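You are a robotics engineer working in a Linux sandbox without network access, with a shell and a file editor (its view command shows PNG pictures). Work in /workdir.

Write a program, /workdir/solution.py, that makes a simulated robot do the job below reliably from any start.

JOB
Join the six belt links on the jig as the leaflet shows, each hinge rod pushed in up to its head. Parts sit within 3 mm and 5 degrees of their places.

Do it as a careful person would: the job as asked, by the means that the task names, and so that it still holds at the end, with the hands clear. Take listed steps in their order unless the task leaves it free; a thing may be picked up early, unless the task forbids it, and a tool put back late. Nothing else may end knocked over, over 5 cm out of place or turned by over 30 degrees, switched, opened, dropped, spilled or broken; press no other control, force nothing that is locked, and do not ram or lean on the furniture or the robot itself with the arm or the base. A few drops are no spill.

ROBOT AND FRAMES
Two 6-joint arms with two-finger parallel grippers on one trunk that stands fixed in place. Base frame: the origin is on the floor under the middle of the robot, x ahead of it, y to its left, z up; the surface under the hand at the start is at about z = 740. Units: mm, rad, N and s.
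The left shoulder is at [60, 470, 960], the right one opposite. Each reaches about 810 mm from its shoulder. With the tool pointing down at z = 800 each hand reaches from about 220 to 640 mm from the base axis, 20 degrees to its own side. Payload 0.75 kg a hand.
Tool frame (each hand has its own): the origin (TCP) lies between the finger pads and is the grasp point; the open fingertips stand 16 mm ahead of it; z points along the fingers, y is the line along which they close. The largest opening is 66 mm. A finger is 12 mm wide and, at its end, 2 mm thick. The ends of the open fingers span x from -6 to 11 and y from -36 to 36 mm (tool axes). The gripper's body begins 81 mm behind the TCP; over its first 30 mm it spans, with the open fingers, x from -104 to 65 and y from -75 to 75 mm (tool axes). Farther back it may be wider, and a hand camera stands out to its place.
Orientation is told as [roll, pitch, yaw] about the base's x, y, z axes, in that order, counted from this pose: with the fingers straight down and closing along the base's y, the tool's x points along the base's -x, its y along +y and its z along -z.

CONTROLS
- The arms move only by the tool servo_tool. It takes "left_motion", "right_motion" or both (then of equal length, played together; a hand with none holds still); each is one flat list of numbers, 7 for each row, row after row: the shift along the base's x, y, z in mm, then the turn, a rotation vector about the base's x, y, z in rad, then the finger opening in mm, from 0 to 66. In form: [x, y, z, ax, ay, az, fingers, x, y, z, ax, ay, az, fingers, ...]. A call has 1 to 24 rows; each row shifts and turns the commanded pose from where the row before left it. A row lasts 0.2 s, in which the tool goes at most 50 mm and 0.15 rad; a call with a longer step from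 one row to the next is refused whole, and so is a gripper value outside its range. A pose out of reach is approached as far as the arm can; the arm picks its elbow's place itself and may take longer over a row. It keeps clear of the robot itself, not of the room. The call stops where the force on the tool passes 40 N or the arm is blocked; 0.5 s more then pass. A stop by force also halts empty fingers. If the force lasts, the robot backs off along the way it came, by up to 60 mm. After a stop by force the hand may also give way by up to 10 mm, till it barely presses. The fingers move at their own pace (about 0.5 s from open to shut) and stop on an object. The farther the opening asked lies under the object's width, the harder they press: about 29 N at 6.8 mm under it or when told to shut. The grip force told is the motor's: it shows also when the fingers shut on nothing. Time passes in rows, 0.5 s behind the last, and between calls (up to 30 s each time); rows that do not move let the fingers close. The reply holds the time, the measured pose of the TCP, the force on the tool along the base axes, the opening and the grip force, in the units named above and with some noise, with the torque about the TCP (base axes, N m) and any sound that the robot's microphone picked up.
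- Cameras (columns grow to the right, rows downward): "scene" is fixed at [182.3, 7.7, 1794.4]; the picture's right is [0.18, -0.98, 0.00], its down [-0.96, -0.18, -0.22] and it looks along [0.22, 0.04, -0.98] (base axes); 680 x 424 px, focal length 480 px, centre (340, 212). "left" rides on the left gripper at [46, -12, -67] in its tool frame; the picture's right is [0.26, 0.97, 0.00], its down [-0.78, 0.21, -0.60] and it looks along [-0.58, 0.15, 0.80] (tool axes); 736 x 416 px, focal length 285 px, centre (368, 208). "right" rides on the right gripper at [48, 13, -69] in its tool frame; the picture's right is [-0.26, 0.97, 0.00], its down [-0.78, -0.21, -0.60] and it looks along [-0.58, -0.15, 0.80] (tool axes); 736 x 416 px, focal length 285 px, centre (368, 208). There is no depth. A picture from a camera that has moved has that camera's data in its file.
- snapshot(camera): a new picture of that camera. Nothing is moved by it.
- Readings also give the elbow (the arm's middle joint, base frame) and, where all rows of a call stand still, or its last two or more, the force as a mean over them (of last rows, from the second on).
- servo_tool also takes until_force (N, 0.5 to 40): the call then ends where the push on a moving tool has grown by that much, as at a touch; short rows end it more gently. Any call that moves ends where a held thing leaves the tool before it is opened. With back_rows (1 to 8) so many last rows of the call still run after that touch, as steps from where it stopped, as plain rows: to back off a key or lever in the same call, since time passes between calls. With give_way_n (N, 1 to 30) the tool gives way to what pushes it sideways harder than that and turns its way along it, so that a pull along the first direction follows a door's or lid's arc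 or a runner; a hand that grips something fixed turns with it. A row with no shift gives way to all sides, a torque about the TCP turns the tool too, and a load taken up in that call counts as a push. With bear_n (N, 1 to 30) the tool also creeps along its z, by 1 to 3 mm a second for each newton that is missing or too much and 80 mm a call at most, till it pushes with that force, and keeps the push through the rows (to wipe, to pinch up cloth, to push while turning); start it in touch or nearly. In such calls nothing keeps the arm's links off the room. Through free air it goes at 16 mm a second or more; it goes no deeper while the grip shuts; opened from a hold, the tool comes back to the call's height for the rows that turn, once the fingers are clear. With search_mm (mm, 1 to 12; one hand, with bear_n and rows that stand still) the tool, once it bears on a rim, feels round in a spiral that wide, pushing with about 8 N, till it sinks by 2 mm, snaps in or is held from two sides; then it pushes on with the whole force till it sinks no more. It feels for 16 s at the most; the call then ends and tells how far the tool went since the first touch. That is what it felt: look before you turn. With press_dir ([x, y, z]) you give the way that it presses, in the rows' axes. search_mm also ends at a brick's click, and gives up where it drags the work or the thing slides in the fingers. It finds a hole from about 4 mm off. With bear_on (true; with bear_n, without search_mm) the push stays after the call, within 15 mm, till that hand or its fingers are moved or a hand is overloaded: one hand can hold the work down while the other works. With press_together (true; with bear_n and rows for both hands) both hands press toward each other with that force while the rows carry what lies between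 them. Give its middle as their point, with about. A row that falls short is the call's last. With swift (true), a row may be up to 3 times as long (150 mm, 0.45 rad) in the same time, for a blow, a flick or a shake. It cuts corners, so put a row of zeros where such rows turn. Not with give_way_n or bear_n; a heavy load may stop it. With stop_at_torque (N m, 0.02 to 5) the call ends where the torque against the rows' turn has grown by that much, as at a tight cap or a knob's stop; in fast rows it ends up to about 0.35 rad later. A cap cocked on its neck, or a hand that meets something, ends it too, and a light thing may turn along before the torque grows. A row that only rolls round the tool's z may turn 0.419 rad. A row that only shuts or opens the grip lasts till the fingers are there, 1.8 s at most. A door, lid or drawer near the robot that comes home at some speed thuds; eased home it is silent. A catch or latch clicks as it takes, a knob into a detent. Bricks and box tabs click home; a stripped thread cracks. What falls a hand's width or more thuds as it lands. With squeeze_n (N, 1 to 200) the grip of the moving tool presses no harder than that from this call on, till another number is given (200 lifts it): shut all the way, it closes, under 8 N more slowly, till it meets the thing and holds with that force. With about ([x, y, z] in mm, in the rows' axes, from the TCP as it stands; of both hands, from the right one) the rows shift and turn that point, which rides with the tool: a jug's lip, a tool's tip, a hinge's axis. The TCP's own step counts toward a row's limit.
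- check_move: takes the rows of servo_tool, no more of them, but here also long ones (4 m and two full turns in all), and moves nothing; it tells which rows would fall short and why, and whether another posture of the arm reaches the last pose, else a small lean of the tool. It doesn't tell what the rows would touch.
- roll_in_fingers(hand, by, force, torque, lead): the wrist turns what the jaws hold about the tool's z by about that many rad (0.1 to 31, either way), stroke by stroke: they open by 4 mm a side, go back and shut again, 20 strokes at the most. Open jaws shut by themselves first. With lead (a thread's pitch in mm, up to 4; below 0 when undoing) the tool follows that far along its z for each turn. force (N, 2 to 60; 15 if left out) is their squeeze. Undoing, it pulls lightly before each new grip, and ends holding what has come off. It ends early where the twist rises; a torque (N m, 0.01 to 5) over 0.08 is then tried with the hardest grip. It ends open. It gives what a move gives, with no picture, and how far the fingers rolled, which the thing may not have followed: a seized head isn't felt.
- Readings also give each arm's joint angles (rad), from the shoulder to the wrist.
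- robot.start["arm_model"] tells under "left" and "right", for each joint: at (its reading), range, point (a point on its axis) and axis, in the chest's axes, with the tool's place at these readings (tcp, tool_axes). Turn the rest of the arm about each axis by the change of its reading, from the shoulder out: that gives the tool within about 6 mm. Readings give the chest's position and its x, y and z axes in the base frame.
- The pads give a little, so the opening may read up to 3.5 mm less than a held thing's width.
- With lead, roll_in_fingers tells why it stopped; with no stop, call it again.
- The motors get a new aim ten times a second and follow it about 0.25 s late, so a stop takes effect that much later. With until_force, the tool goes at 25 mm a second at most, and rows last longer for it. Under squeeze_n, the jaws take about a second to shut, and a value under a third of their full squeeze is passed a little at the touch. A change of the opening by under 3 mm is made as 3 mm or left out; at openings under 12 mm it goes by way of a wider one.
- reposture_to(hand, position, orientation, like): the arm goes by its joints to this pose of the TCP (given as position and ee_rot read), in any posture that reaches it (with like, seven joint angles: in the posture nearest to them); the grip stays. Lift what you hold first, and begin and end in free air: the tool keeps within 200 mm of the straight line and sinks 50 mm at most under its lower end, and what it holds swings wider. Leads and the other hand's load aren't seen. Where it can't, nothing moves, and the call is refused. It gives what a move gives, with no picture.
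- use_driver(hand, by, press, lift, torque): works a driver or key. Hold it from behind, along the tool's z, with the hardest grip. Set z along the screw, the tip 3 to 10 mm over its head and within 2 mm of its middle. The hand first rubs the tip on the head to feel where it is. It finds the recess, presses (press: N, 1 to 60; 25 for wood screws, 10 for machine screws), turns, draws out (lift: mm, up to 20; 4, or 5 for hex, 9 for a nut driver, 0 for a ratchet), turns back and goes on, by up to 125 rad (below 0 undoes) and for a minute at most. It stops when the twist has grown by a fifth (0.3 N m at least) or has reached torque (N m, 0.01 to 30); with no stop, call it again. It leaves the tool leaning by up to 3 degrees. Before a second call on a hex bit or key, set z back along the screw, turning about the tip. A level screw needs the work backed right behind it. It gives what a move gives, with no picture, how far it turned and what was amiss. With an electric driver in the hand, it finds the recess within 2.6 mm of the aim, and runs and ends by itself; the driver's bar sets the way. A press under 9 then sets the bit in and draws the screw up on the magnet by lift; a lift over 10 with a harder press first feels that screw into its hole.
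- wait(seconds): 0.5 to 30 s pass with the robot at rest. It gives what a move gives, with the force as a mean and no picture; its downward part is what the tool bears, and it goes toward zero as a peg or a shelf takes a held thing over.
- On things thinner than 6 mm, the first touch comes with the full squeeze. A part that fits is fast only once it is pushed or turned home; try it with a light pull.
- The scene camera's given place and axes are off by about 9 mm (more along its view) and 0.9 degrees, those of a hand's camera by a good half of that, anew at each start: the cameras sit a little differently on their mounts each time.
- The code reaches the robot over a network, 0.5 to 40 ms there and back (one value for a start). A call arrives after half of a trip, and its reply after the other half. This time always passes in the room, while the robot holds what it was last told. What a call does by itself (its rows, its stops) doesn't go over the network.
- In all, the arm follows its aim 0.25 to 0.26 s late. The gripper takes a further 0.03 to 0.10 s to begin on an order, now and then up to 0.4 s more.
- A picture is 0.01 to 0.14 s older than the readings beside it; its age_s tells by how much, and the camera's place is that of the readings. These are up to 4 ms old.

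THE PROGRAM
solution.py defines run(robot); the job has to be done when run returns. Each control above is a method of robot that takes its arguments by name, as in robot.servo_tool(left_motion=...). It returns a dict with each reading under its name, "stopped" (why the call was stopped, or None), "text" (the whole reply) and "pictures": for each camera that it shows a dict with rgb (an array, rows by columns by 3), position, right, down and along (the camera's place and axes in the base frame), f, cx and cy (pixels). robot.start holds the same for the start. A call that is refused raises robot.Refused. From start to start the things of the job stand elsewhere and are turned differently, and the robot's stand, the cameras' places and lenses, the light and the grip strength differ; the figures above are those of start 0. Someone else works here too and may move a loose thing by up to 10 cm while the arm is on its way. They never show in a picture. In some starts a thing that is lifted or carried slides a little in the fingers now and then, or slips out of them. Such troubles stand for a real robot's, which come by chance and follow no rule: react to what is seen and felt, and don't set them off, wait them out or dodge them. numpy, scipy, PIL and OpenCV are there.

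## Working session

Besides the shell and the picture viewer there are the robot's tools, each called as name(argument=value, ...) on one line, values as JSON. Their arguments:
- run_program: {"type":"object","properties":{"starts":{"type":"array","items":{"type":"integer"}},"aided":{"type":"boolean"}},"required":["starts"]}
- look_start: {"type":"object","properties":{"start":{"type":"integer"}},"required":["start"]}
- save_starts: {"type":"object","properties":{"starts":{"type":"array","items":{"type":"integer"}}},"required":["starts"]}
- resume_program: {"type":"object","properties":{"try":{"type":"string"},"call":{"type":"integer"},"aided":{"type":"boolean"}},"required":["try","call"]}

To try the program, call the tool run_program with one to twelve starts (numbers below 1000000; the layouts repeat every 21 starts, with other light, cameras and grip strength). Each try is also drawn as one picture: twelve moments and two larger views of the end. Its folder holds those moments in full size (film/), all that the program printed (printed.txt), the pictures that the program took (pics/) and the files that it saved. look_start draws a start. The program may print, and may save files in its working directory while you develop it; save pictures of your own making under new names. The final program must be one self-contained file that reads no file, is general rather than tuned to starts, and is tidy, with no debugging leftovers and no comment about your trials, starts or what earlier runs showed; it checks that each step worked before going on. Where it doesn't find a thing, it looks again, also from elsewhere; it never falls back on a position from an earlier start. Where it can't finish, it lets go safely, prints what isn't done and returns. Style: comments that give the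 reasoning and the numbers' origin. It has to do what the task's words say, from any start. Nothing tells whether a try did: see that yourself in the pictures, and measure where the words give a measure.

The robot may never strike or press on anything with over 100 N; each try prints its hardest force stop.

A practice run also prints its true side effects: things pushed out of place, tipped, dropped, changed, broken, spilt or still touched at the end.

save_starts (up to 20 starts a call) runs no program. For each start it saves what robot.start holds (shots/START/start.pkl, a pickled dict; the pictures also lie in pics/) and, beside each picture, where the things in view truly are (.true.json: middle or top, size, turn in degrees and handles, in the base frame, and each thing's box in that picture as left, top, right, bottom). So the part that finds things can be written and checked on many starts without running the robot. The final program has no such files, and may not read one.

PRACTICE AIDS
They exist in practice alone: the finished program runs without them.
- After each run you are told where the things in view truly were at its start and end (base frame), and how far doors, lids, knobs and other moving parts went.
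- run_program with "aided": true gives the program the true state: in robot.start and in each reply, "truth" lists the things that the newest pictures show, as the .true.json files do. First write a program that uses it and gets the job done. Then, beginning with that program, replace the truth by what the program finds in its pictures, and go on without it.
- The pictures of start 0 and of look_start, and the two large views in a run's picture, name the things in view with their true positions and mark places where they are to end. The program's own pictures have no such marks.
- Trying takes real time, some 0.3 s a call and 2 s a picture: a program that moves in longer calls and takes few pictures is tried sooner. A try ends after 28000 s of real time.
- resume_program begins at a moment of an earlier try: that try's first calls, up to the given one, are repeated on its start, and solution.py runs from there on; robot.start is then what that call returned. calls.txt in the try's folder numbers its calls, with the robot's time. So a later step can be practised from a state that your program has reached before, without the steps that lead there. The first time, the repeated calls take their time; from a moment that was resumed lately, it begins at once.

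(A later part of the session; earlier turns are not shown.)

```bash
cd /workdir && cat src/85_rods.py src/90_search.py src/95_run.py
```

```text
# ---------------------------------------------------------------- rods

POINT = np.array([0.0, SHAFT, 0.0])


def drawn_out(home, back):
    return home @ pose((0, -back, 0))


def post_watcher(room, planner, arm, home, way):
    """Brings the other hand's camera to the mouth of a hinge, clear of this hand's way."""
    watcher = room.other(arm)
    busy = [(GRIPPER, T) for T in way] + fingers(way[0], OPENING) + room.hand_parts(arm)
    for T in planner.lookouts(watcher, apply(home, (0, -25, 0)), busy)[:4]:
        if room.try_to_travel(watcher, T, OPEN) and room.sight_jig(watcher):
            return
    raise Mishap("the hinge can't be watched")


def check_rod_in_hand(room, arm, loose=1.0):
    """Measures the held rod with both cameras; its own sees it only between the fingers."""
    own = room.view(arm)
    room.sight_jig(arm, own, (0.7, 0.003))
    views = [room.view(room.other(arm)), own]
    if not room.sight_jig(room.other(arm), views[0], (1, 0.005)):
        raise Mishap("the belt has been disturbed")
    held = arm.tool @ arm.load.T
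    for wider in (loose, 3):
        # Between the pads it can slide and tip, but hardly turn aside.
        fit = Fit(views, [(ROD, held)], held @ pose((0, -HEAD / 2, 0)),
                  wider * np.array((0.7, 2.5, 1.5, 0.04, 1e-6, 0.012)), search=3)
        if fit.score > 0.5 and fit.count > 30:
            arm.load.T = inv(arm.tool) @ fit.move @ held
            return
    raise Mishap("the rod isn't in the fingers")


def start_rod(room, arm, home, aside):
    """Lines the rod up and puts its point into the first knuckle; tells whether it went in.

    The point finds the countersunk hole from 2.7 mm off. Its place is least sure along the
    watcher's line of sight, so that is the way in which it is aimed so many mm aside.
    """
    def tool(back):
        return drawn_out(home, back) @ inv(arm.load.T)

    watcher = room.other(arm)
    sight = apply(inv(home), (watcher.tool @ watcher.mount)[:3, 3]) * (1, 0, 1)
    home = home @ pose(aside * sight / norm(sight))
    for tolerance in (1.5, 0.7, 0.7, 0.7, 0.7):
        arm.approach(tool(SHAFT + 6), home[:3, 1], tolerance, apply(arm.load.T, POINT))
        check_rod_in_hand(room, arm)
        off = offset(drawn_out(home, 6), arm.tool @ arm.load.T @ pose(POINT))
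        if norm(off[[0, 2]]) < 1 and norm(off[[3, 5]]) < 0.025:
            break
    arm.go([tool(SHAFT - 9)], pace=3)
    check_rod_in_hand(room, arm)
    off = offset(home, arm.tool @ arm.load.T @ pose(POINT))
    if off[1] > 5 and norm(off[[0, 2]]) < 3:
        return True
    arm.go([shifted(arm.true_pose(arm.goal), -30 * home[:3, 1])], pace=6)
    return False


def thread(room, planner, arm, hinge, home):
    """Puts the held rod into a hinge, as far as the hand can take it, and lets go."""
    def tool(back):
        return drawn_out(home, back) @ inv(arm.load.T)

    # On the hinge's axis the fingers hide most of the belt from their camera; not so higher up.
    for back, up in ((30, 40), (50, 70), (70, 110)):
        if room.try_to_travel(arm, arm.raised(tool(SHAFT + back), up)) and room.sight_jig(arm):
            break
    room.travel(arm, tool(SHAFT + 30))
    arm.allow_for_lag()
    post_watcher(room, planner, arm, home, [tool(back) for back in (SHAFT + 30, 60, 0)])
    check_rod_in_hand(room, arm, loose=2)
    if not any(start_rod(room, arm, home, aside) for aside in (0, 0, 2, -2)):
        raise Mishap("the rod doesn't go into its hinge")
    room.hinged[hinge] = rod = Thing(ROD, drawn_out(home, SHAFT - 9))
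    try:
        for back in (SHAFT - 22, SHAFT - 36, SHAFT - THREADED, 20, 8, 0):
            if back < SHAFT - THREADED and (np.isinf(arm.strain(tool(back - 4), spare=0.3))
                                            or room.room_for(arm, tool(back), arm.opening,
                                                             room.things(rod)) < 0.5):
                break
            # The soft joints make 3 mm too far a push of some 5 N on the head.
            arm.go([tool(back or -3)], pace=3)
            rod.T = drawn_out(home, back)
            if norm(arm.miss(tool(back), arm.load.T[:3, 3])) > 5:
                break
    finally:
        arm.grip(OPENING)
        arm.load = None
        arm.go([shifted(arm.true_pose(arm.goal), -30 * home[:3, 1] + 10 * UP)], pace=8)
    check_hinge(room, room.other(arm), hinge)


def check_hinge(room, watcher, hinge):
    """Notes whether a rod is in this hinge, and how far it stands out."""
    home = room.jig.T @ HINGES[hinge]
    view = room.view(watcher, room.hinged[hinge])
    if not room.sight_jig(watcher, view, (1, 0.005)):
        raise Mishap("the belt has been disturbed")
    best = (0, None)
    for back in range(0, 80, 13):
        T = drawn_out(home, back)
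        fit = Fit([view], [(ROD, T)], T @ pose((0, back, 0)), (0.5, 6, 0.5, 0.03, 1e-6, 0.03), 1)
        head = apply(fit.move @ T, [(0, y, 0) for y in (-15, -9, -3)])
        # A part of the shaft fits anywhere, so the more of the rod is explained, the better.
        if view.share_of("orange", head) > 0.4 and fit.support > best[0]:
            best = (fit.support, fit.move @ T)
    if best[1] is None:
        room.lost.append(room.hinged.pop(hinge))
        raise Mishap("the rod has fallen out of its hinge")
    room.hinged[hinge].T = best[1]
    if offset(home, best[1])[1] > -1.2:
        room.closed.add(hinge)


def push_home(room, planner, hinge):
    """Pushes a rod that stands out with the shut fingertips, and looks at it again."""
    rod = room.hinged[hinge]
    back = max(-offset(room.jig.T @ HINGES[hinge], rod.T)[1], 0)
    runs = planner.runs(hinge, ROD_PUSHES, (back + 35, 0), 0, [rod])
    if not runs:
        raise Mishap("no hand reaches the rod's head")
    _, arm, hold, home = runs[0]
    way = [drawn_out(home, b) @ hold.T for b in (back + 35, back, 0)]
    room.travel(arm, arm.raised(way[0], 40), 0)
    if not room.sight_jig(arm):
        raise Mishap("the belt doesn't show from before it")
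    post_watcher(room, planner, arm, home, way)
    check_hinge(room, room.other(arm), hinge)
    if hinge in room.closed:
        return
    back = max(-offset(home, rod.T)[1], 0)
    room.travel(arm, drawn_out(home, back + 35) @ hold.T)
    arm.allow_for_lag()
    arm.approach(drawn_out(home, back + 8) @ hold.T, home[:3, 1], 1.2)
    arm.go([drawn_out(home, -5) @ hold.T], pace=3)
    rod.T = home
    arm.go([drawn_out(home, 35) @ hold.T], pace=8, width=0)
    check_hinge(room, room.other(arm), hinge)


def move_a_rod(room, planner):
    hinge = min(set(range(len(HINGES))) - room.closed)
    if hinge in room.hinged:
        return push_home(room, planner, hinge)
    pick, home, place = planner.next_rod_move(hinge)
    if pick is None:
        raise Mishap("no rod is to be had")
    planner.failed.append(pick.tool)
    take(room, pick)
    planner.failed.pop()
    if place is None:
        thread(room, planner, pick.arm, hinge, home)
    else:
        set_on_table(room, planner, pick.arm, place)


# ---------------------------------------------------------------- looking for missing parts

def look_at(room, planner, shape, point, eyes):
    """A hand's view down onto a point, from another side than these eyes'; or None."""
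    for arm, T in planner.overlooks(point, eyes)[:4]:
        room.park(room.other(arm))
        if room.try_to_travel(arm, T, OPEN):
            view = room.view(arm, *room.lying_about(shape))
            room.sight_jig(arm, view)
            eyes.append(view.camera[:3, 3])
            return view
    return None


def note(room, planner, thing, view, placed):
    """Enters a part that a hand's view shows; if it seems askew, a second view has to agree."""
    def lies_level():
        # A picture gives a part's height to some 5 mm, and its tilt to 0.07 rad.
        return norm(offset(room.resting(view, thing).T, thing.T) / np.repeat((8, 0.12), 3)) < 1

    if not lies_level():
        second = look_at(room, planner, thing.shape, thing.middle, [view.camera[:3, 3]])
        again = find_stray([second, view], thing.shape, [thing.T], placed) if second else [thing]
        if not again:
            return
        thing = again[0]
    same = [other for other in room.loose if other.is_at(thing)]
    if lies_level() and same:
        return
    thing = room.resting(view, thing) if lies_level() else Thing(*thing, askew=True)
    room.forget(*same)
    room.loose.append(thing)
    room.spotted.append(thing)


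def look_alikes(room, view, shape, things):
    """The pixels that have the colour of a shape for these things, the leaflet or the jig."""
    return covered(view, [thing for thing in things if thing.shape is shape] + room.leaflet
                   + [room.jig] * (shape.colour == "white"))


def look_for(room, planner, shape, point, eyes):
    """Looks for parts of a shape about a point: level ones, and if one is missing, any."""
    on_jig = over_jig(room.jig.T, point)
    point = np.r_[point[:2], (JIG_Z if on_jig else TABLE) + 15]
    view = look_at(room, planner, shape, point, eyes)
    if view is None:
        return
    placed, found = [thing for thing in room.things(*room.loose) if thing.shape is shape], []
    for level in room.level_parts(view, shape, look_alikes(room, view, shape, placed)):
        found += find_stray([view], shape, [level.T], placed + found, doubt=4)
    for thing in found:
        note(room, planner, thing, view, placed)
    if room.lacks(shape):
        known = placed + found + room.lying_about(shape)
        spots = colour_spots(view, shape, room.table, look_alikes(room, view, shape, known))
        # On the jig or the belt, a part may not stand out by its colour.
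        spots = [T for T in spots if norm(T[:3, 3] - eyes[-1]) < NEAR] + [pose(point)] * int(on_jig)
        for thing in find_stray([view], shape, tumbled(view, shape, spots, room.jig.T), known):
            note(room, planner, thing, view, placed)


def check_lost(room, planner, lost, eyes):
    """Looks closely at the place of a mishap, whatever the scene camera makes of it."""
    doubtful = [thing for thing in room.loose if thing.is_at(lost, 70)]
    room.forget(*doubtful)
    look_for(room, planner, lost.shape, lost.middle, eyes)
    room.ghosts += [thing for thing in doubtful if not any(map(thing.is_at, room.loose))]


def hiding_places(room, shape, lost):
    """Where to look for a missing part, the likeliest first; each time from another side."""
    known = look_alikes(room, room.scene, shape, room.things())
    hints = ([T[:3, 3] for T in colour_spots(room.scene, shape, room.table, known)]
             + [thing.middle for thing in lost if thing.shape is shape])
    behind_jig = list(apply(room.jig.T, box((-140, 0, 140), [75], [0])))
    # From where the hand looks, its camera shows some 200 mm square of the table well.
    grid = (slice(None, None, int(180 / CELL)),) * 2
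    table = [np.r_[p, TABLE] for p in PLAN[grid][room.table[grid] > 0]]
    return (2 * hints + behind_jig + hints
            + sorted(table, key=lambda p: norm(p - room.jig.T[:3, 3])))


def find_missing(room, planner):
    """Looks where parts were lost, and then for any that the scene camera doesn't show."""
    lost, eyes = list(room.lost), []
    for k, thing in enumerate(lost):
        room.searches[thing.shape.colour] = 0
        if not any(thing.is_at(other, 70) for other in lost[:k]):
            check_lost(room, planner, thing, eyes)
    wanted = ROD if len(room.belt) == len(BELT) else LINKS[BELT[len(room.belt)]]
    for shape in filter(room.lacks, PARTS):
        # A search in vain is repeated only when the job can't go on without the part.
        stuck = shape is wanted and not room.lying_about(shape)
        if room.searches[shape.colour] < 1 + stuck:
            for point in hiding_places(room, shape, lost):
                if room.lacks(shape):
                    look_for(room, planner, shape, point, eyes)
            room.searches[shape.colour] += room.lacks(shape)
    room.lost = []
    room.park(*room.arms)


# ---------------------------------------------------------------- the job

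PATIENCE = 10       # moves in a row that may pass without a link seated or a rod home


def free_the_hands(room, planner):
    """After a mishap: draws the fingers back, and sets down what a hand still holds."""
    for arm in room.arms:
        arm.pause()
        if arm.load and arm.opening < 2:
            room.lost.append(Thing(arm.load.shape, arm.tool @ arm.load.T))
            arm.load = None
        room.withdraw(arm)
        arm.local = np.zeros(6)     # it may stem from the very picture that misled
    for arm in room.arms:
        if arm.load:
            set_on_table(room, planner, arm)
    # Whatever went wrong may have moved what the hands had found.
    room.lost += [thing for thing in room.spotted if thing not in room.lost]
    room.spotted = []


def get_ready(room):
    """Ties the cameras to the hands and the hands to the table, as far as that isn't done."""
    for arm in room.arms:
        if arm.mount is None:
            room.calibrate(arm)
    room.survey()
    for arm in room.arms:
        if not arm.sightings:
            room.get_bearings(arm)
            room.survey()


def work(room, planner):
    """One move at a time, each planned on a new look at the table."""
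    idle, upset = 0, False
    while idle < PATIENCE and len(room.closed) < len(HINGES):
        done = len(room.belt) + len(room.closed)
        try:
            if upset:
                free_the_hands(room, planner)
                upset = False
            get_ready(room)
            find_missing(room, planner)
            (move_a_link if len(room.belt) < len(BELT) else move_a_rod)(room, planner)
        except (Mishap, room.robot.Refused) as mishap:
            print("Trying again:", mishap)
            room.mishaps, upset = room.mishaps + 1, True
        idle = 0 if len(room.belt) + len(room.closed) > done else idle + 1


def finish(room, planner):
    """Leaves both hands empty and clear of everything."""
    try:
        if len(room.closed) < len(HINGES):
            free_the_hands(room, planner)
    except (Mishap, room.robot.Refused) as mishap:
        print("Setting the part down where it is:", mishap)
    for arm in room.arms:
        try:
            if arm.load:
                lowest = apply(arm.tool @ arm.load.T, arm.load.shape.skin)[:, 2].min()
                # 12 N is over the friction that shows in the force reading.
                arm.move([shifted(arm.tool, (TABLE - lowest) * UP)], pace=4, until_force=12)
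                let_go(arm)
            room.park(arm)
        except (Mishap, room.robot.Refused) as mishap:
            print(f"The {arm.hand} hand isn't clear:", mishap)


def run(robot):
    room = Room(robot)
    planner = Planner(room)
    work(room, planner)
    finish(room, planner)
    for slot in range(len(room.belt), len(BELT)):
        print(f"Not done: link {slot + 1} from the left ({BELT[slot]}) isn't on the jig.")
    for hinge in sorted(set(range(len(HINGES))) - room.closed):
        print(f"Not done: the rod of hinge {hinge + 1} from the left isn't home.")
    if len(room.closed) == len(HINGES):
        print("Done: the six links are joined, and each rod was seen to be in up to its head.")
```

run_program(starts=[65,66,67,68,69,70,71,72,73,74,75,76], aided=false)

```text
start 65: the program ran to its end; ended at 1383 s after 649 calls; force stops 0; side effects: none; picture: runs/041_start65/film.png
truly, at the start (base frame, mm): blue belt link middle [359.0, -63.0, 754.0], turned -32.0 degrees; white flight link middle [396.0, 333.0, 765.0], turned 174.0 degrees; blue belt link middle [518.0, 17.0, 754.0], turned -83.0 degrees; yellow marker link middle [359.0, 206.0, 754.0], turned -14.0 degrees; white flight link middle [542.0, 264.0, 765.0], turned 148.0 degrees; blue belt link middle [522.0, 379.0, 754.0], turned 71.0 degrees; hinge rod middle [455.0, -224.0, 769.0], turned -118.0 degrees; hinge rod middle [436.0, -259.0, 769.0], turned -118.0 degrees; hinge rod middle [417.0, -294.0, 769.0], turned -118.0 degrees; hinge rod middle [399.0, -330.0, 769.0], turned -118.0 degrees; hinge rod middle [380.0, -365.0, 769.0], turned -118.0 degrees; notched rod rest middle [426.0, -299.0, 755.0], turned -118.0 degrees; leaflet middle [715.0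, 70.0, 873.0], turned -93.0 degrees
truly, at the end (base frame, mm): blue belt link middle [430.0, -114.0, 799.0], turned -90.0 degrees; white flight link middle [430.0, -64.0, 810.0], turned 90.0 degrees; blue belt link middle [430.0, 135.0, 799.0], turned -89.0 degrees; yellow marker link middle [430.0, -14.0, 799.0], turned -90.0 degrees; white flight link middle [430.0, 85.0, 810.0], turned 91.0 degrees; blue belt link middle [430.0, 35.0, 799.0], turned 90.0 degrees; hinge rod middle [421.0, 60.0, 791.0], turned -89.0 degrees; hinge rod middle [422.0, 110.0, 791.0], turned -89.0 degrees; hinge rod middle [421.0, 10.0, 791.0], turned -90.0 degrees; hinge rod middle [422.0, -39.0, 791.0], turned -90.0 degrees; hinge rod middle [422.0, -89.0, 791.0], turned -90.0 degrees
Trying again: the left arm stopped: stopped in row 4 (left hand): the held thing left the tool; the commanded pose is now the measured one
Done: the six links are joined, and each rod was seen to be in up to its head.

start 66: the program ran to its end; ended at 1819 s after 840 calls; force stops 0; side effects: none; picture: runs/041_start66/film.png
truly, at the start (base frame, mm): blue belt link middle [614.0, 142.0, 754.0], turned -156.0 degrees; white flight link middle [374.0, 187.0, 765.0], turned 94.0 degrees; blue belt link middle [351.0, 50.0, 754.0], turned -133.0 degrees; yellow marker link middle [338.0, 289.0, 754.0], turned 93.0 degrees; white flight link middle [524.0, 330.0, 765.0], turned -167.0 degrees; blue belt link middle [632.0, 263.0, 754.0], turned -174.0 degrees; hinge rod middle [402.0, -270.0, 769.0], turned -69.0 degrees; hinge rod middle [416.0, -308.0, 769.0], turned -69.0 degrees; hinge rod middle [431.0, -345.0, 769.0], turned -69.0 degrees; hinge rod middle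 [445.0, -382.0, 769.0], turned -69.0 degrees; hinge rod middle [459.0, -420.0, 769.0], turned -69.0 degrees; notched rod rest middle [439.0, -342.0, 755.0], turned -69.0 degrees
truly, at the end (base frame, mm): blue belt link middle [530.0, 85.0, 799.0], turned -89.0 degrees; white flight link middle [530.0, 35.0, 810.0], turned 91.0 degrees; blue belt link middle [530.0, -15.0, 799.0], turned 91.0 degrees; yellow marker link middle [530.0, -65.0, 799.0], turned -89.0 degrees; white flight link middle [530.0, -115.0, 810.0], turned -89.0 degrees; blue belt link middle [530.0, -165.0, 799.0], turned -89.0 degrees; hinge rod middle [522.0, 60.0, 791.0], turned -89.0 degrees; hinge rod middle [522.0, 10.0, 791.0], turned -89.0 degrees; hinge rod middle [522.0, -90.0, 791.0], turned -89.0 degrees; hinge rod middle [522.0, -40.0, 791.0], turned -89.0 degrees; hinge rod middle [522.0, -140.0, 791.0], turned -89.0 degrees
Done: the six links are joined, and each rod was seen to be in up to its head.

start 67: the program ran to its end; ended at 1792 s after 802 calls; force stops 0; side effects: none; picture: runs/041_start67/film.png
truly, at the start (base frame, mm): blue belt link middle [288.0, 126.0, 754.0], turned 173.0 degrees; white flight link middle [397.0, 556.0, 765.0], turned -107.0 degrees; blue belt link middle [449.0, 346.0, 754.0], turned -43.0 degrees; yellow marker link middle [280.0, 392.0, 754.0], turned -34.0 degrees; white flight link middle [534.0, 150.0, 765.0], turned 161.0 degrees; blue belt link middle [590.0, 341.0, 754.0], turned -107.0 degrees; hinge rod middle [318.0, -109.0, 769.0], turned -56.0 degrees; hinge rod middle [341.0, -142.0, 769.0], turned -56.0 degrees; hinge rod middle [364.0, -175.0, 769.0], turned -56.0 degrees; hinge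 rod middle [386.0, -208.0, 769.0], turned -56.0 degrees; hinge rod middle [409.0, -241.0, 769.0], turned -56.0 degrees; notched rod rest middle [372.0, -170.0, 755.0], turned -56.0 degrees; leaflet middle [701.0, 36.0, 873.0], turned -89.0 degrees
truly, at the end (base frame, mm): blue belt link middle [430.0, 185.0, 799.0], turned 90.0 degrees; white flight link middle [430.0, -15.0, 810.0], turned 90.0 degrees; blue belt link middle [430.0, 85.0, 799.0], turned -90.0 degrees; yellow marker link middle [430.0, 35.0, 799.0], turned -90.0 degrees; white flight link middle [430.0, 135.0, 810.0], turned -90.0 degrees; blue belt link middle [430.0, -65.0, 799.0], turned -90.0 degrees; hinge rod middle [422.0, 110.0, 791.0], turned -90.0 degrees; hinge rod middle [422.0, 60.0, 791.0], turned -90.0 degrees; hinge rod middle [422.0, -40.0, 791.0], turned -90.0 degrees; hinge rod middle [422.0, 10.0, 791.0], turned -90.0 degrees; hinge rod middle [422.0, 160.0, 791.0], turned -90.0 degrees
Trying again: the part isn't where it was
Done: the six links are joined, and each rod was seen to be in up to its head.

start 68: the program ran to its end; ended at 1911 s after 889 calls; force stops 0; side effects: none; picture: runs/041_start68/film.png
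truly, at the start (base frame, mm): blue belt link middle [479.0, -19.0, 754.0], turned 102.0 degrees; white flight link middle [384.0, 222.0, 765.0], turned 152.0 degrees; blue belt link middle [391.0, 361.0, 754.0], turned 116.0 degrees; yellow marker link middle [509.0, 540.0, 754.0], turned 60.0 degrees; white flight link middle [559.0, 340.0, 765.0], turned 113.0 degrees; blue belt link middle [746.0, 387.0, 754.0], turned -14.0 degrees; hinge rod middle [470.0, -218.0, 769.0], turned -76.0 degrees; hinge rod middle [479.0, -257.0, 769.0], turned -76.0 degrees; hinge rod middle [489.0, -296.0, 769.0], turned -76.0 degrees; hinge rod middle [498.0, -335.0, 769.0], turned -76.0 degrees; hinge rod middle [507.0, -374.0, 769.0], turned -76.0 degrees; notched rod rest middle [498.0, -294.0, 755.0], turned -76.0 degrees
truly, at the end (base frame, mm): blue belt link middle [580.0, 85.0, 799.0], turned -89.0 degrees; white flight link middle [580.0, -15.0, 810.0], turned 91.0 degrees; blue belt link middle [580.0, 185.0, 799.0], turned -89.0 degrees; yellow marker link middle [580.0, 35.0, 799.0], turned 91.0 degrees; white flight link middle [580.0, 135.0, 810.0], turned 90.0 degrees; blue belt link middle [580.0, -65.0, 799.0], turned -90.0 degrees; hinge rod middle [572.0, 160.0, 791.0], turned -89.0 degrees; hinge rod middle [572.0, 110.0, 791.0], turned -90.0 degrees; hinge rod middle [572.0, 60.0, 791.0], turned -89.0 degrees; hinge rod middle [572.0, 10.0, 791.0], turned -89.0 degrees; hinge rod middle [572.0, -40.0, 791.0], turned -90.0 degrees
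Trying again: the part isn't where it was
Done: the six links are joined, and each rod was seen to be in up to its head.

start 69: the program ran to its end; ended at 1413 s after 683 calls; force stops 0; side effects: none; picture: runs/041_start69/film.png
truly, at the start (base frame, mm): blue belt link middle [360.0, 200.0, 754.0], turned 78.0 degrees; white flight link middle [546.0, 243.0, 765.0], turned -9.0 degrees; blue belt link middle [665.0, 329.0, 754.0], turned 25.0 degrees; yellow marker link middle [527.0, 541.0, 754.0], turned -16.0 degrees; white flight link middle [369.0, 426.0, 765.0], turned 37.0 degrees; blue belt link middle [654.0, 444.0, 754.0], turned -3.0 degrees; hinge rod middle [339.0, -44.0, 769.0], turned -81.0 degrees; hinge rod middle [345.0, -84.0, 769.0], turned -81.0 degrees; hinge rod middle [351.0, -123.0, 769.0], turned -81.0 degrees; hinge rod middle [357.0, -163.0, 769.0], turned -81.0 degrees; hinge rod middle [363.0, -202.0, 769.0], turned -81.0 degrees; notched rod rest middle [360.0, -122.0, 755.0], turned -81.0 degrees; leaflet middle [758.0, 17.0, 873.0], turned -76.0 degrees
truly, at the end (base frame, mm): blue belt link middle [480.0, 235.0, 799.0], turned -89.0 degrees; white flight link middle [480.0, 185.0, 810.0], turned 90.0 degrees; blue belt link middle [480.0, 135.0, 799.0], turned 90.0 degrees; yellow marker link middle [480.0, 85.0, 799.0], turned -90.0 degrees; white flight link middle [480.0, 35.0, 810.0], turned -90.0 degrees; blue belt link middle [480.0, -15.0, 799.0], turned 90.0 degrees; hinge rod middle [472.0, 210.0, 791.0], turned -90.0 degrees; hinge rod middle [472.0, 160.0, 791.0], turned -90.0 degrees; hinge rod middle [472.0, 110.0, 791.0], turned -90.0 degrees; hinge rod middle [472.0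, 61.0, 791.0], turned -90.0 degrees; hinge rod middle [472.0, 10.0, 791.0], turned -90.0 degrees
truly, parts that move: spares box lid flap turns from 90 (shut) to 0 (open) degrees: 0 at the start, 0 to 0 on the way, 0 at the end
Trying again: the left arm stopped: stopped in row 4 (left hand): the held thing left the tool; the commanded pose is now the measured one
Done: the six links are joined, and each rod was seen to be in up to its head.

start 70: the program ran to its end; ended at 1606 s after 769 calls; force stops 0; side effects: none; picture: runs/041_start70/film.png
truly, at the start (base frame, mm): blue belt link middle [627.0, 282.0, 754.0], turned 41.0 degrees; white flight link middle [659.0, 72.0, 765.0], turned 147.0 degrees; blue belt link middle [406.0, 12.0, 754.0], turned 125.0 degrees; yellow marker link middle [455.0, 141.0, 754.0], turned -51.0 degrees; white flight link middle [641.0, -188.0, 765.0], turned -32.0 degrees; blue belt link middle [514.0, 317.0, 754.0], turned 7.0 degrees; hinge rod middle [344.0, -288.0, 769.0], turned -54.0 degrees; hinge rod middle [367.0, -320.0, 769.0], turned -54.0 degrees; hinge rod middle [391.0, -352.0, 769.0], turned -54.0 degrees; hinge rod middle [414.0, -385.0, 769.0], turned -54.0 degrees; hinge rod middle [438.0, -417.0, 769.0], turned -54.0 degrees; notched rod rest middle [398.0, -347.0, 755.0], turned -54.0 degrees
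truly, at the end (base frame, mm): blue belt link middle [530.0, -215.0, 799.0], turned 90.0 degrees; white flight link middle [530.0, -165.0, 810.0], turned -89.0 degrees; blue belt link middle [530.0, 35.0, 799.0], turned 90.0 degrees; yellow marker link middle [530.0, -115.0, 799.0], turned -89.0 degrees; white flight link middle [530.0, -15.0, 810.0], turned -90.0 degrees; blue belt link middle [530.0, -65.0, 799.0], turned -90.0 degrees; hinge rod middle [522.0, -190.0, 791.0], turned -90.0 degrees; hinge rod middle [522.0, -140.0, 791.0], turned -89.0 degrees; hinge rod middle [521.0, -90.0, 791.0], turned -90.0 degrees; hinge rod middle [522.0, 10.0, 791.0], turned -90.0 degrees; hinge rod middle [522.0, -40.0, 791.0], turned -90.0 degrees
Done: the six links are joined, and each rod was seen to be in up to its head.

start 71: the program ran to its end; ended at 1719 s after 799 calls; force stops 0; side effects: none; picture: runs/041_start71/film.png
truly, at the start (base frame, mm): blue belt link middle [377.0, -47.0, 754.0], turned 78.0 degrees; white flight link middle [483.0, 267.0, 765.0], turned -169.0 degrees; blue belt link middle [321.0, 470.0, 754.0], turned -150.0 degrees; yellow marker link middle [339.0, 172.0, 754.0], turned 23.0 degrees; white flight link middle [355.0, 306.0, 765.0], turned 115.0 degrees; blue belt link middle [589.0, 313.0, 754.0], turned 161.0 degrees; hinge rod middle [392.0, -251.0, 769.0], turned -72.0 degrees; hinge rod middle [404.0, -289.0, 769.0], turned -72.0 degrees; hinge rod middle [417.0, -327.0, 769.0], turned -72.0 degrees; hinge rod middle [429.0, -365.0, 769.0], turned -72.0 degrees; hinge rod middle [441.0, -403.0, 769.0], turned -72.0 degrees; notched rod rest middle [426.0, -324.0, 755.0], turned -72.0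 degrees; leaflet middle [661.0, -24.0, 873.0], turned -103.0 degrees
truly, at the end (base frame, mm): blue belt link middle [480.0, 35.0, 799.0], turned 90.0 degrees; white flight link middle [480.0, 85.0, 810.0], turned 90.0 degrees; blue belt link middle [480.0, -115.0, 799.0], turned -90.0 degrees; yellow marker link middle [480.0, -15.0, 799.0], turned -89.0 degrees; white flight link middle [480.0, -65.0, 810.0], turned -89.0 degrees; blue belt link middle [480.0, 135.0, 799.0], turned 90.0 degrees; hinge rod middle [471.0, 110.0, 791.0], turned -90.0 degrees; hinge rod middle [472.0, 60.0, 791.0], turned -90.0 degrees; hinge rod middle [469.0, 10.0, 791.0], turned -90.0 degrees; hinge rod middle [472.0, -40.0, 791.0], turned -89.0 degrees; hinge rod middle [472.0, -90.0, 791.0], turned -90.0 degrees
Trying again: the link doesn't go down onto its teeth
Done: the six links are joined, and each rod was seen to be in up to its head.

start 72: the program ran to its end; ended at 1386 s after 652 calls; force stops 0; side effects: none; picture: runs/041_start72/film.png
truly, at the start (base frame, mm): blue belt link middle [388.0, 367.0, 754.0], turned -25.0 degrees; white flight link middle [410.0, 560.0, 765.0], turned -98.0 degrees; blue belt link middle [569.0, 362.0, 754.0], turned -38.0 degrees; yellow marker link middle [294.0, 563.0, 754.0], turned 78.0 degrees; white flight link middle [330.0, 161.0, 765.0], turned -28.0 degrees; blue belt link middle [617.0, 610.0, 754.0], turned 37.0 degrees; hinge rod middle [343.0, 25.0, 769.0], turned -62.0 degrees; hinge rod middle [362.0, -10.0, 769.0], turned -62.0 degrees; hinge rod middle [381.0, -45.0, 769.0], turned -62.0 degrees; hinge rod middle [400.0, -80.0, 769.0], turned -62.0 degrees; hinge rod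 middle [419.0, -115.0, 769.0], turned -62.0 degrees; notched rod rest middle [389.0, -40.0, 755.0], turned -62.0 degrees
truly, at the end (base frame, mm): blue belt link middle [480.0, 185.0, 799.0], turned 90.0 degrees; white flight link middle [480.0, 85.0, 810.0], turned 91.0 degrees; blue belt link middle [480.0, 285.0, 799.0], turned -90.0 degrees; yellow marker link middle [480.0, 135.0, 799.0], turned -89.0 degrees; white flight link middle [480.0, 235.0, 810.0], turned -89.0 degrees; blue belt link middle [480.0, 35.0, 799.0], turned 90.0 degrees; hinge rod middle [472.0, 260.0, 791.0], turned -90.0 degrees; hinge rod middle [472.0, 210.0, 791.0], turned -89.0 degrees; hinge rod middle [469.0, 160.0, 791.0], turned -89.0 degrees; hinge rod middle [472.0, 110.0, 791.0], turned -89.0 degrees; hinge rod middle [472.0, 60.0, 791.0], turned -89.0 degrees; spares box lid flap middle [425.0, -981.0, 741.0], turned to 0.0 degrees (shut 90.0, open 0.0); spares box left lid wing middle [326.0, -1071.0, 741.0], turned to 0.0 degrees (shut 90.0, open 0.0)
truly, parts that move: spares box lid flap turns from 90 (shut) to 0 (open) degrees: 0 at the start, 0 to 0 on the way, 0 at the end; spares box left lid wing turns from 90 (shut) to 0 (open) degrees: 0 at the start, 0 to 0 on the way, 0 at the end
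Done: the six links are joined, and each rod was seen to be in up to its head.

start 73: the program ran to its end; ended at 1623 s after 752 calls; force stops 0; side effects: none; picture: runs/041_start73/film.png
truly, at the start (base frame, mm): blue belt link middle [438.0, 260.0, 754.0], turned 76.0 degrees; white flight link middle [515.0, 421.0, 765.0], turned 127.0 degrees; blue belt link middle [510.0, 69.0, 754.0], turned 10.0 degrees; yellow marker link middle [379.0, 500.0, 754.0], turned 166.0 degrees; white flight link middle [372.0, 59.0, 765.0], turned 18.0 degrees; blue belt link middle [636.0, 535.0, 754.0], turned -134.0 degrees; hinge rod middle [366.0, -89.0, 769.0], turned -78.0 degrees; hinge rod middle [375.0, -128.0, 769.0], turned -78.0 degrees; hinge rod middle [383.0, -168.0, 769.0], turned -78.0 degrees; hinge rod middle [391.0, -207.0, 769.0], turned -78.0 degrees; hinge rod middle [399.0, -246.0, 769.0], turned -78.0 degrees; notched rod rest middle [392.0, -166.0, 755.0], turned -78.0 degrees
truly, at the end (base frame, mm): blue belt link middle [580.0, 85.0, 799.0], turned 91.0 degrees; white flight link middle [580.0, -15.0, 810.0], turned 90.0 degrees; blue belt link middle [580.0, 185.0, 799.0], turned 90.0 degrees; yellow marker link middle [580.0, 35.0, 799.0], turned 91.0 degrees; white flight link middle [580.0, 135.0, 810.0], turned 91.0 degrees; blue belt link middle [580.0, -65.0, 799.0], turned -90.0 degrees; hinge rod middle [572.0, 60.0, 791.0], turned -89.0 degrees; hinge rod middle [572.0, 10.0, 791.0], turned -90.0 degrees; hinge rod middle [571.0, 160.0, 791.0], turned -90.0 degrees; hinge rod middle [572.0, 110.0, 791.0], turned -89.0 degrees; hinge rod middle [572.0, -40.0, 791.0], turned -90.0 degrees
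Trying again: the part isn't where it was
Done: the six links are joined, and each rod was seen to be in up to its head.

start 74: the program ran to its end; ended at 1577 s after 713 calls; force stops 0; side effects: none; picture: runs/041_start74/film.png
truly, at the start (base frame, mm): blue belt link middle [300.0, 372.0, 754.0], turned -149.0 degrees; white flight link middle [595.0, 486.0, 765.0], turned 173.0 degrees; blue belt link middle [520.0, 370.0, 754.0], turned 106.0 degrees; yellow marker link middle [299.0, 581.0, 754.0], turned -168.0 degrees; white flight link middle [309.0, 2.0, 765.0], turned -85.0 degrees; blue belt link middle [517.0, 95.0, 754.0], turned -81.0 degrees; hinge rod middle [342.0, -86.0, 769.0], turned -86.0 degrees; hinge rod middle [345.0, -125.0, 769.0], turned -86.0 degrees; hinge rod middle [349.0, -165.0, 769.0], turned -86.0 degrees; hinge rod middle [352.0, -205.0, 769.0], turned -86.0 degrees; hinge rod middle [355.0, -245.0, 769.0], turned -86.0 degrees; notched rod rest middle [358.0, -165.0, 755.0], turned -86.0 degrees; leaflet middle [709.0, -45.0, 873.0], turned -96.0 degrees
truly, at the end (base frame, mm): blue belt link middle [430.0, -65.0, 799.0], turned 90.0 degrees; white flight link middle [430.0, -15.0, 810.0], turned 91.0 degrees; blue belt link middle [430.0, 85.0, 799.0], turned 91.0 degrees; yellow marker link middle [430.0, 35.0, 799.0], turned 91.0 degrees; white flight link middle [430.0, 135.0, 810.0], turned -89.0 degrees; blue belt link middle [430.0, 185.0, 799.0], turned -89.0 degrees; hinge rod middle [422.0, 60.0, 791.0], turned -89.0 degrees; hinge rod middle [422.0, 160.0, 791.0], turned -89.0 degrees; hinge rod middle [421.0, 110.0, 791.0], turned -89.0 degrees; hinge rod middle [421.0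, 10.0, 791.0], turned -89.0 degrees; hinge rod middle [422.0, -40.0, 791.0], turned -90.0 degrees
Trying again: the part isn't where it was
Done: the six links are joined, and each rod was seen to be in up to its head.

start 75: the program ran to its end; ended at 1461 s after 673 calls; force stops 0; side effects: none; picture: runs/041_start75/film.png
truly, at the start (base frame, mm): blue belt link middle [310.0, 351.0, 754.0], turned 32.0 degrees; white flight link middle [346.0, 173.0, 765.0], turned 20.0 degrees; blue belt link middle [576.0, 166.0, 754.0], turned -155.0 degrees; yellow marker link middle [478.0, 549.0, 754.0], turned -60.0 degrees; white flight link middle [407.0, -51.0, 765.0], turned 162.0 degrees; blue belt link middle [626.0, 356.0, 754.0], turned 127.0 degrees; hinge rod middle [487.0, -212.0, 769.0], turned -117.0 degrees; hinge rod middle [469.0, -248.0, 769.0], turned -117.0 degrees; hinge rod middle [451.0, -283.0, 769.0], turned -117.0 degrees; hinge rod middle [433.0, -319.0, 769.0], turned -117.0 degrees; hinge rod middle [414.0, -355.0, 769.0], turned -117.0 degrees; notched rod rest middle [459.0, -288.0, 755.0], turned -117.0 degrees
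truly, at the end (base frame, mm): blue belt link middle [480.0, -65.0, 799.0], turned 90.0 degrees; white flight link middle [480.0, 135.0, 810.0], turned -90.0 degrees; blue belt link middle [480.0, 185.0, 799.0], turned -89.0 degrees; yellow marker link middle [480.0, 35.0, 799.0], turned 91.0 degrees; white flight link middle [480.0, -15.0, 810.0], turned 90.0 degrees; blue belt link middle [480.0, 85.0, 799.0], turned 90.0 degrees; hinge rod middle [472.0, 160.0, 791.0], turned -89.0 degrees; hinge rod middle [471.0, 10.0, 791.0], turned -89.0 degrees; hinge rod middle [472.0, -40.0, 791.0], turned -90.0 degrees; hinge rod middle [472.0, 110.0, 791.0], turned -90.0 degrees; hinge rod middle [472.0, 60.0, 791.0], turned -90.0 degrees
Trying again: the part isn't where it was
Done: the six links are joined, and each rod was seen to be in up to its head.

start 76: the program ran to its end; ended at 1610 s after 750 calls; force stops 0; side effects: none; picture: runs/041_start76/film.png
truly, at the start (base frame, mm): blue belt link middle [263.0, 167.0, 754.0], turned -173.0 degrees; white flight link middle [541.0, 229.0, 765.0], turned 157.0 degrees; blue belt link middle [321.0, 338.0, 754.0], turned 21.0 degrees; yellow marker link middle [414.0, 213.0, 754.0], turned 57.0 degrees; white flight link middle [400.0, 48.0, 765.0], turned 146.0 degrees; blue belt link middle [560.0, 391.0, 754.0], turned -91.0 degrees; hinge rod middle [377.0, -179.0, 769.0], turned -98.0 degrees; hinge rod middle [372.0, -219.0, 769.0], turned -98.0 degrees; hinge rod middle [366.0, -259.0, 769.0], turned -98.0 degrees; hinge rod middle [361.0, -298.0, 769.0], turned -98.0 degrees; hinge rod middle [355.0, -338.0, 769.0], turned -98.0 degrees; notched rod rest middle [376.0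, -260.0, 755.0], turned -98.0 degrees; leaflet middle [761.0, 58.0, 873.0], turned -96.0 degrees
truly, at the end (base frame, mm): blue belt link middle [480.0, 86.0, 799.0], turned 90.0 degrees; white flight link middle [480.0, -115.0, 810.0], turned 91.0 degrees; blue belt link middle [480.0, -15.0, 799.0], turned -91.0 degrees; yellow marker link middle [480.0, -64.0, 799.0], turned -90.0 degrees; white flight link middle [480.0, 36.0, 810.0], turned 90.0 degrees; blue belt link middle [480.0, -164.0, 799.0], turned 90.0 degrees; hinge rod middle [472.0, 10.0, 791.0], turned -90.0 degrees; hinge rod middle [472.0, 61.0, 791.0], turned -90.0 degrees; hinge rod middle [471.0, -40.0, 791.0], turned -90.0 degrees; hinge rod middle [471.0, -90.0, 791.0], turned -90.0 degrees; hinge rod middle [472.0, -140.0, 791.0], turned -90.0 degrees
Trying again: the part isn't where it was
Done: the six links are joined, and each rod was seen to be in up to its head.
```

```bash
cd /workdir && python - <<'E'
import json,glob
f=sorted(glob.glob('shots/0/**/*scene*.true.json',recursive=True))[0]
d=json.load(open(f))
for t in (d if isinstance(d,list) else d.get('things',d)):
    print(t)
E
for s in 71 72; do ls runs/041_start$s/pics/*.png | tail -66 | xargs -n1 basename | tr '\n' ' '; echo; done
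```

```text
{'name': 'blue belt link', 'centre': [590.0, 338.0, 754.0], 'size': [64.0, 84.0, 29.0], 'yaw': -174.0, 'tilt': 0, 'foot_top_z': [740.0, 769.0], 'box': [218, 97, 257, 125]}
{'name': 'white flight link', 'centre': [424.0, 423.0, 765.0], 'size': [64.0, 84.0, 50.0], 'yaw': 11.0, 'tilt': 0, 'foot_top_z': [740.0, 790.0], 'box': [159, 158, 203, 186]}
{'name': 'blue belt link', 'centre': [384.0, 58.0, 754.0], 'size': [64.0, 84.0, 29.0], 'yaw': -138.0, 'tilt': 0, 'foot_top_z': [740.0, 769.0], 'box': [320, 198, 360, 241]}
{'name': 'yellow marker link', 'centre': [331.0, 224.0, 754.0], 'size': [64.0, 84.0, 29.0], 'yaw': -14.0, 'tilt': 0, 'foot_top_z': [740.0, 769.0], 'box': [238, 210, 284, 247]}
{'name': 'white flight link', 'centre': [559.0, 129.0, 765.0], 'size': [64.0, 84.0, 50.0], 'yaw': -48.0, 'tilt': 0, 'foot_top_z': [740.0, 790.0], 'box': [305, 117, 345, 153]}
{'name': 'blue belt link', 'centre': [486.0, 294.0, 754.0], 'size': [64.0, 84.0, 29.0], 'yaw': -145.0, 'tilt': 0, 'foot_top_z': [740.0, 769.0], 'box': [225, 137, 260, 159]}
{'name': 'hinge rod', 'centre': [415.0, -193.0, 769.0], 'size': [11.0, 11.0, 101.0], 'yaw': -103.0, 'tilt': 90, 'foot_top_z': [762.0, 775.0], 'box': [447, 204, 467, 247]}
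{'name': 'hinge rod', 'centre': [406.0, -232.0, 769.0], 'size': [11.0, 11.0, 101.0], 'yaw': -103.0, 'tilt': 90, 'foot_top_z': [762.0, 775.0], 'box': [465, 215, 483, 255]}
{'name': 'hinge rod', 'centre': [396.0, -271.0, 769.0], 'size': [11.0, 11.0, 101.0], 'yaw': -103.0, 'tilt': 90, 'foot_top_z': [762.0, 775.0], 'box': [482, 218, 502, 262]}
{'name': 'hinge rod', 'centre': [387.0, -310.0, 769.0], 'size': [11.0, 11.0, 101.0], 'yaw': -103.0, 'tilt': 90, 'foot_top_z': [762.0, 775.0], 'box': [500, 226, 519, 270]}
{'name': 'hinge rod', 'centre': [378.0, -349.0, 769.0], 'size': [11.0, 11.0, 101.0], 'yaw': -103.0, 'tilt': 90, 'foot_top_z': [762.0, 775.0], 'box': [518, 233, 537, 278]}
{'name': 'notched rod rest', 'centre': [406.0, -273.0, 755.0], 'size': [200.0, 80.0, 31.0], 'yaw': -103.0, 'tilt': 0, 'foot_top_z': [740.0, 771.0], 'box': [441, 203, 544, 273]}
519_right.png 521_left.png 531_left.png 541_scene.png 547_right.png 550_right.png 559_right.png 565_left.png 567_right.png 569_left.png 574_right.png 576_left.png 579_right.png 581_left.png 590_left.png 598_scene.png 603_left.png 608_right.png 610_right.png 617_right.png 625_scene.png 630_right.png 633_right.png 644_right.png 650_left.png 652_right.png 654_left.png 658_right.png 660_left.png 663_right.png 666_left.png 676_left.png 684_scene.png 689_right.png 693_right.png 702_right.png 708_left.png 710_right.png 712_left.png 716_right.png 718_left.png 721_right.png 723_left.png 733_left.png 741_scene.png 746_right.png 751_left.png 753_left.png 761_left.png 770_scene.png 775_right.png 779_right.png 788_right.png 794_left.png 796_right.png 798_left.png 802_right.png 804_left.png 807_right.png 809_left.png 818_left.png 827_scene.png 832_right.png 837_left.png 839_left.png 846_left.png 
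370_left.png 372_right.png 382_right.png 391_scene.png 397_left.png 401_left.png 411_left.png 417_right.png 419_left.png 421_right.png 425_left.png 427_right.png 430_left.png 432_right.png 441_right.png 449_scene.png 454_left.png 459_right.png 461_right.png 469_right.png 476_scene.png 482_right.png 485_right.png 493_right.png 499_left.png 501_right.png 503_left.png 507_right.png 509_left.png 512_right.png 514_left.png 524_left.png 532_scene.png 538_right.png 541_right.png 550_right.png 556_left.png 559_right.png 561_left.png 565_right.png 567_left.png 570_right.png 572_left.png 582_left.png 590_scene.png 595_left.png 600_right.png 602_right.png 609_right.png 618_scene.png 624_right.png 627_right.png 635_right.png 641_left.png 643_right.png 645_left.png 649_right.png 651_left.png 654_right.png 656_left.png 667_left.png 675_scene.png 680_left.png 685_right.png 687_right.png 695_right.png 
```

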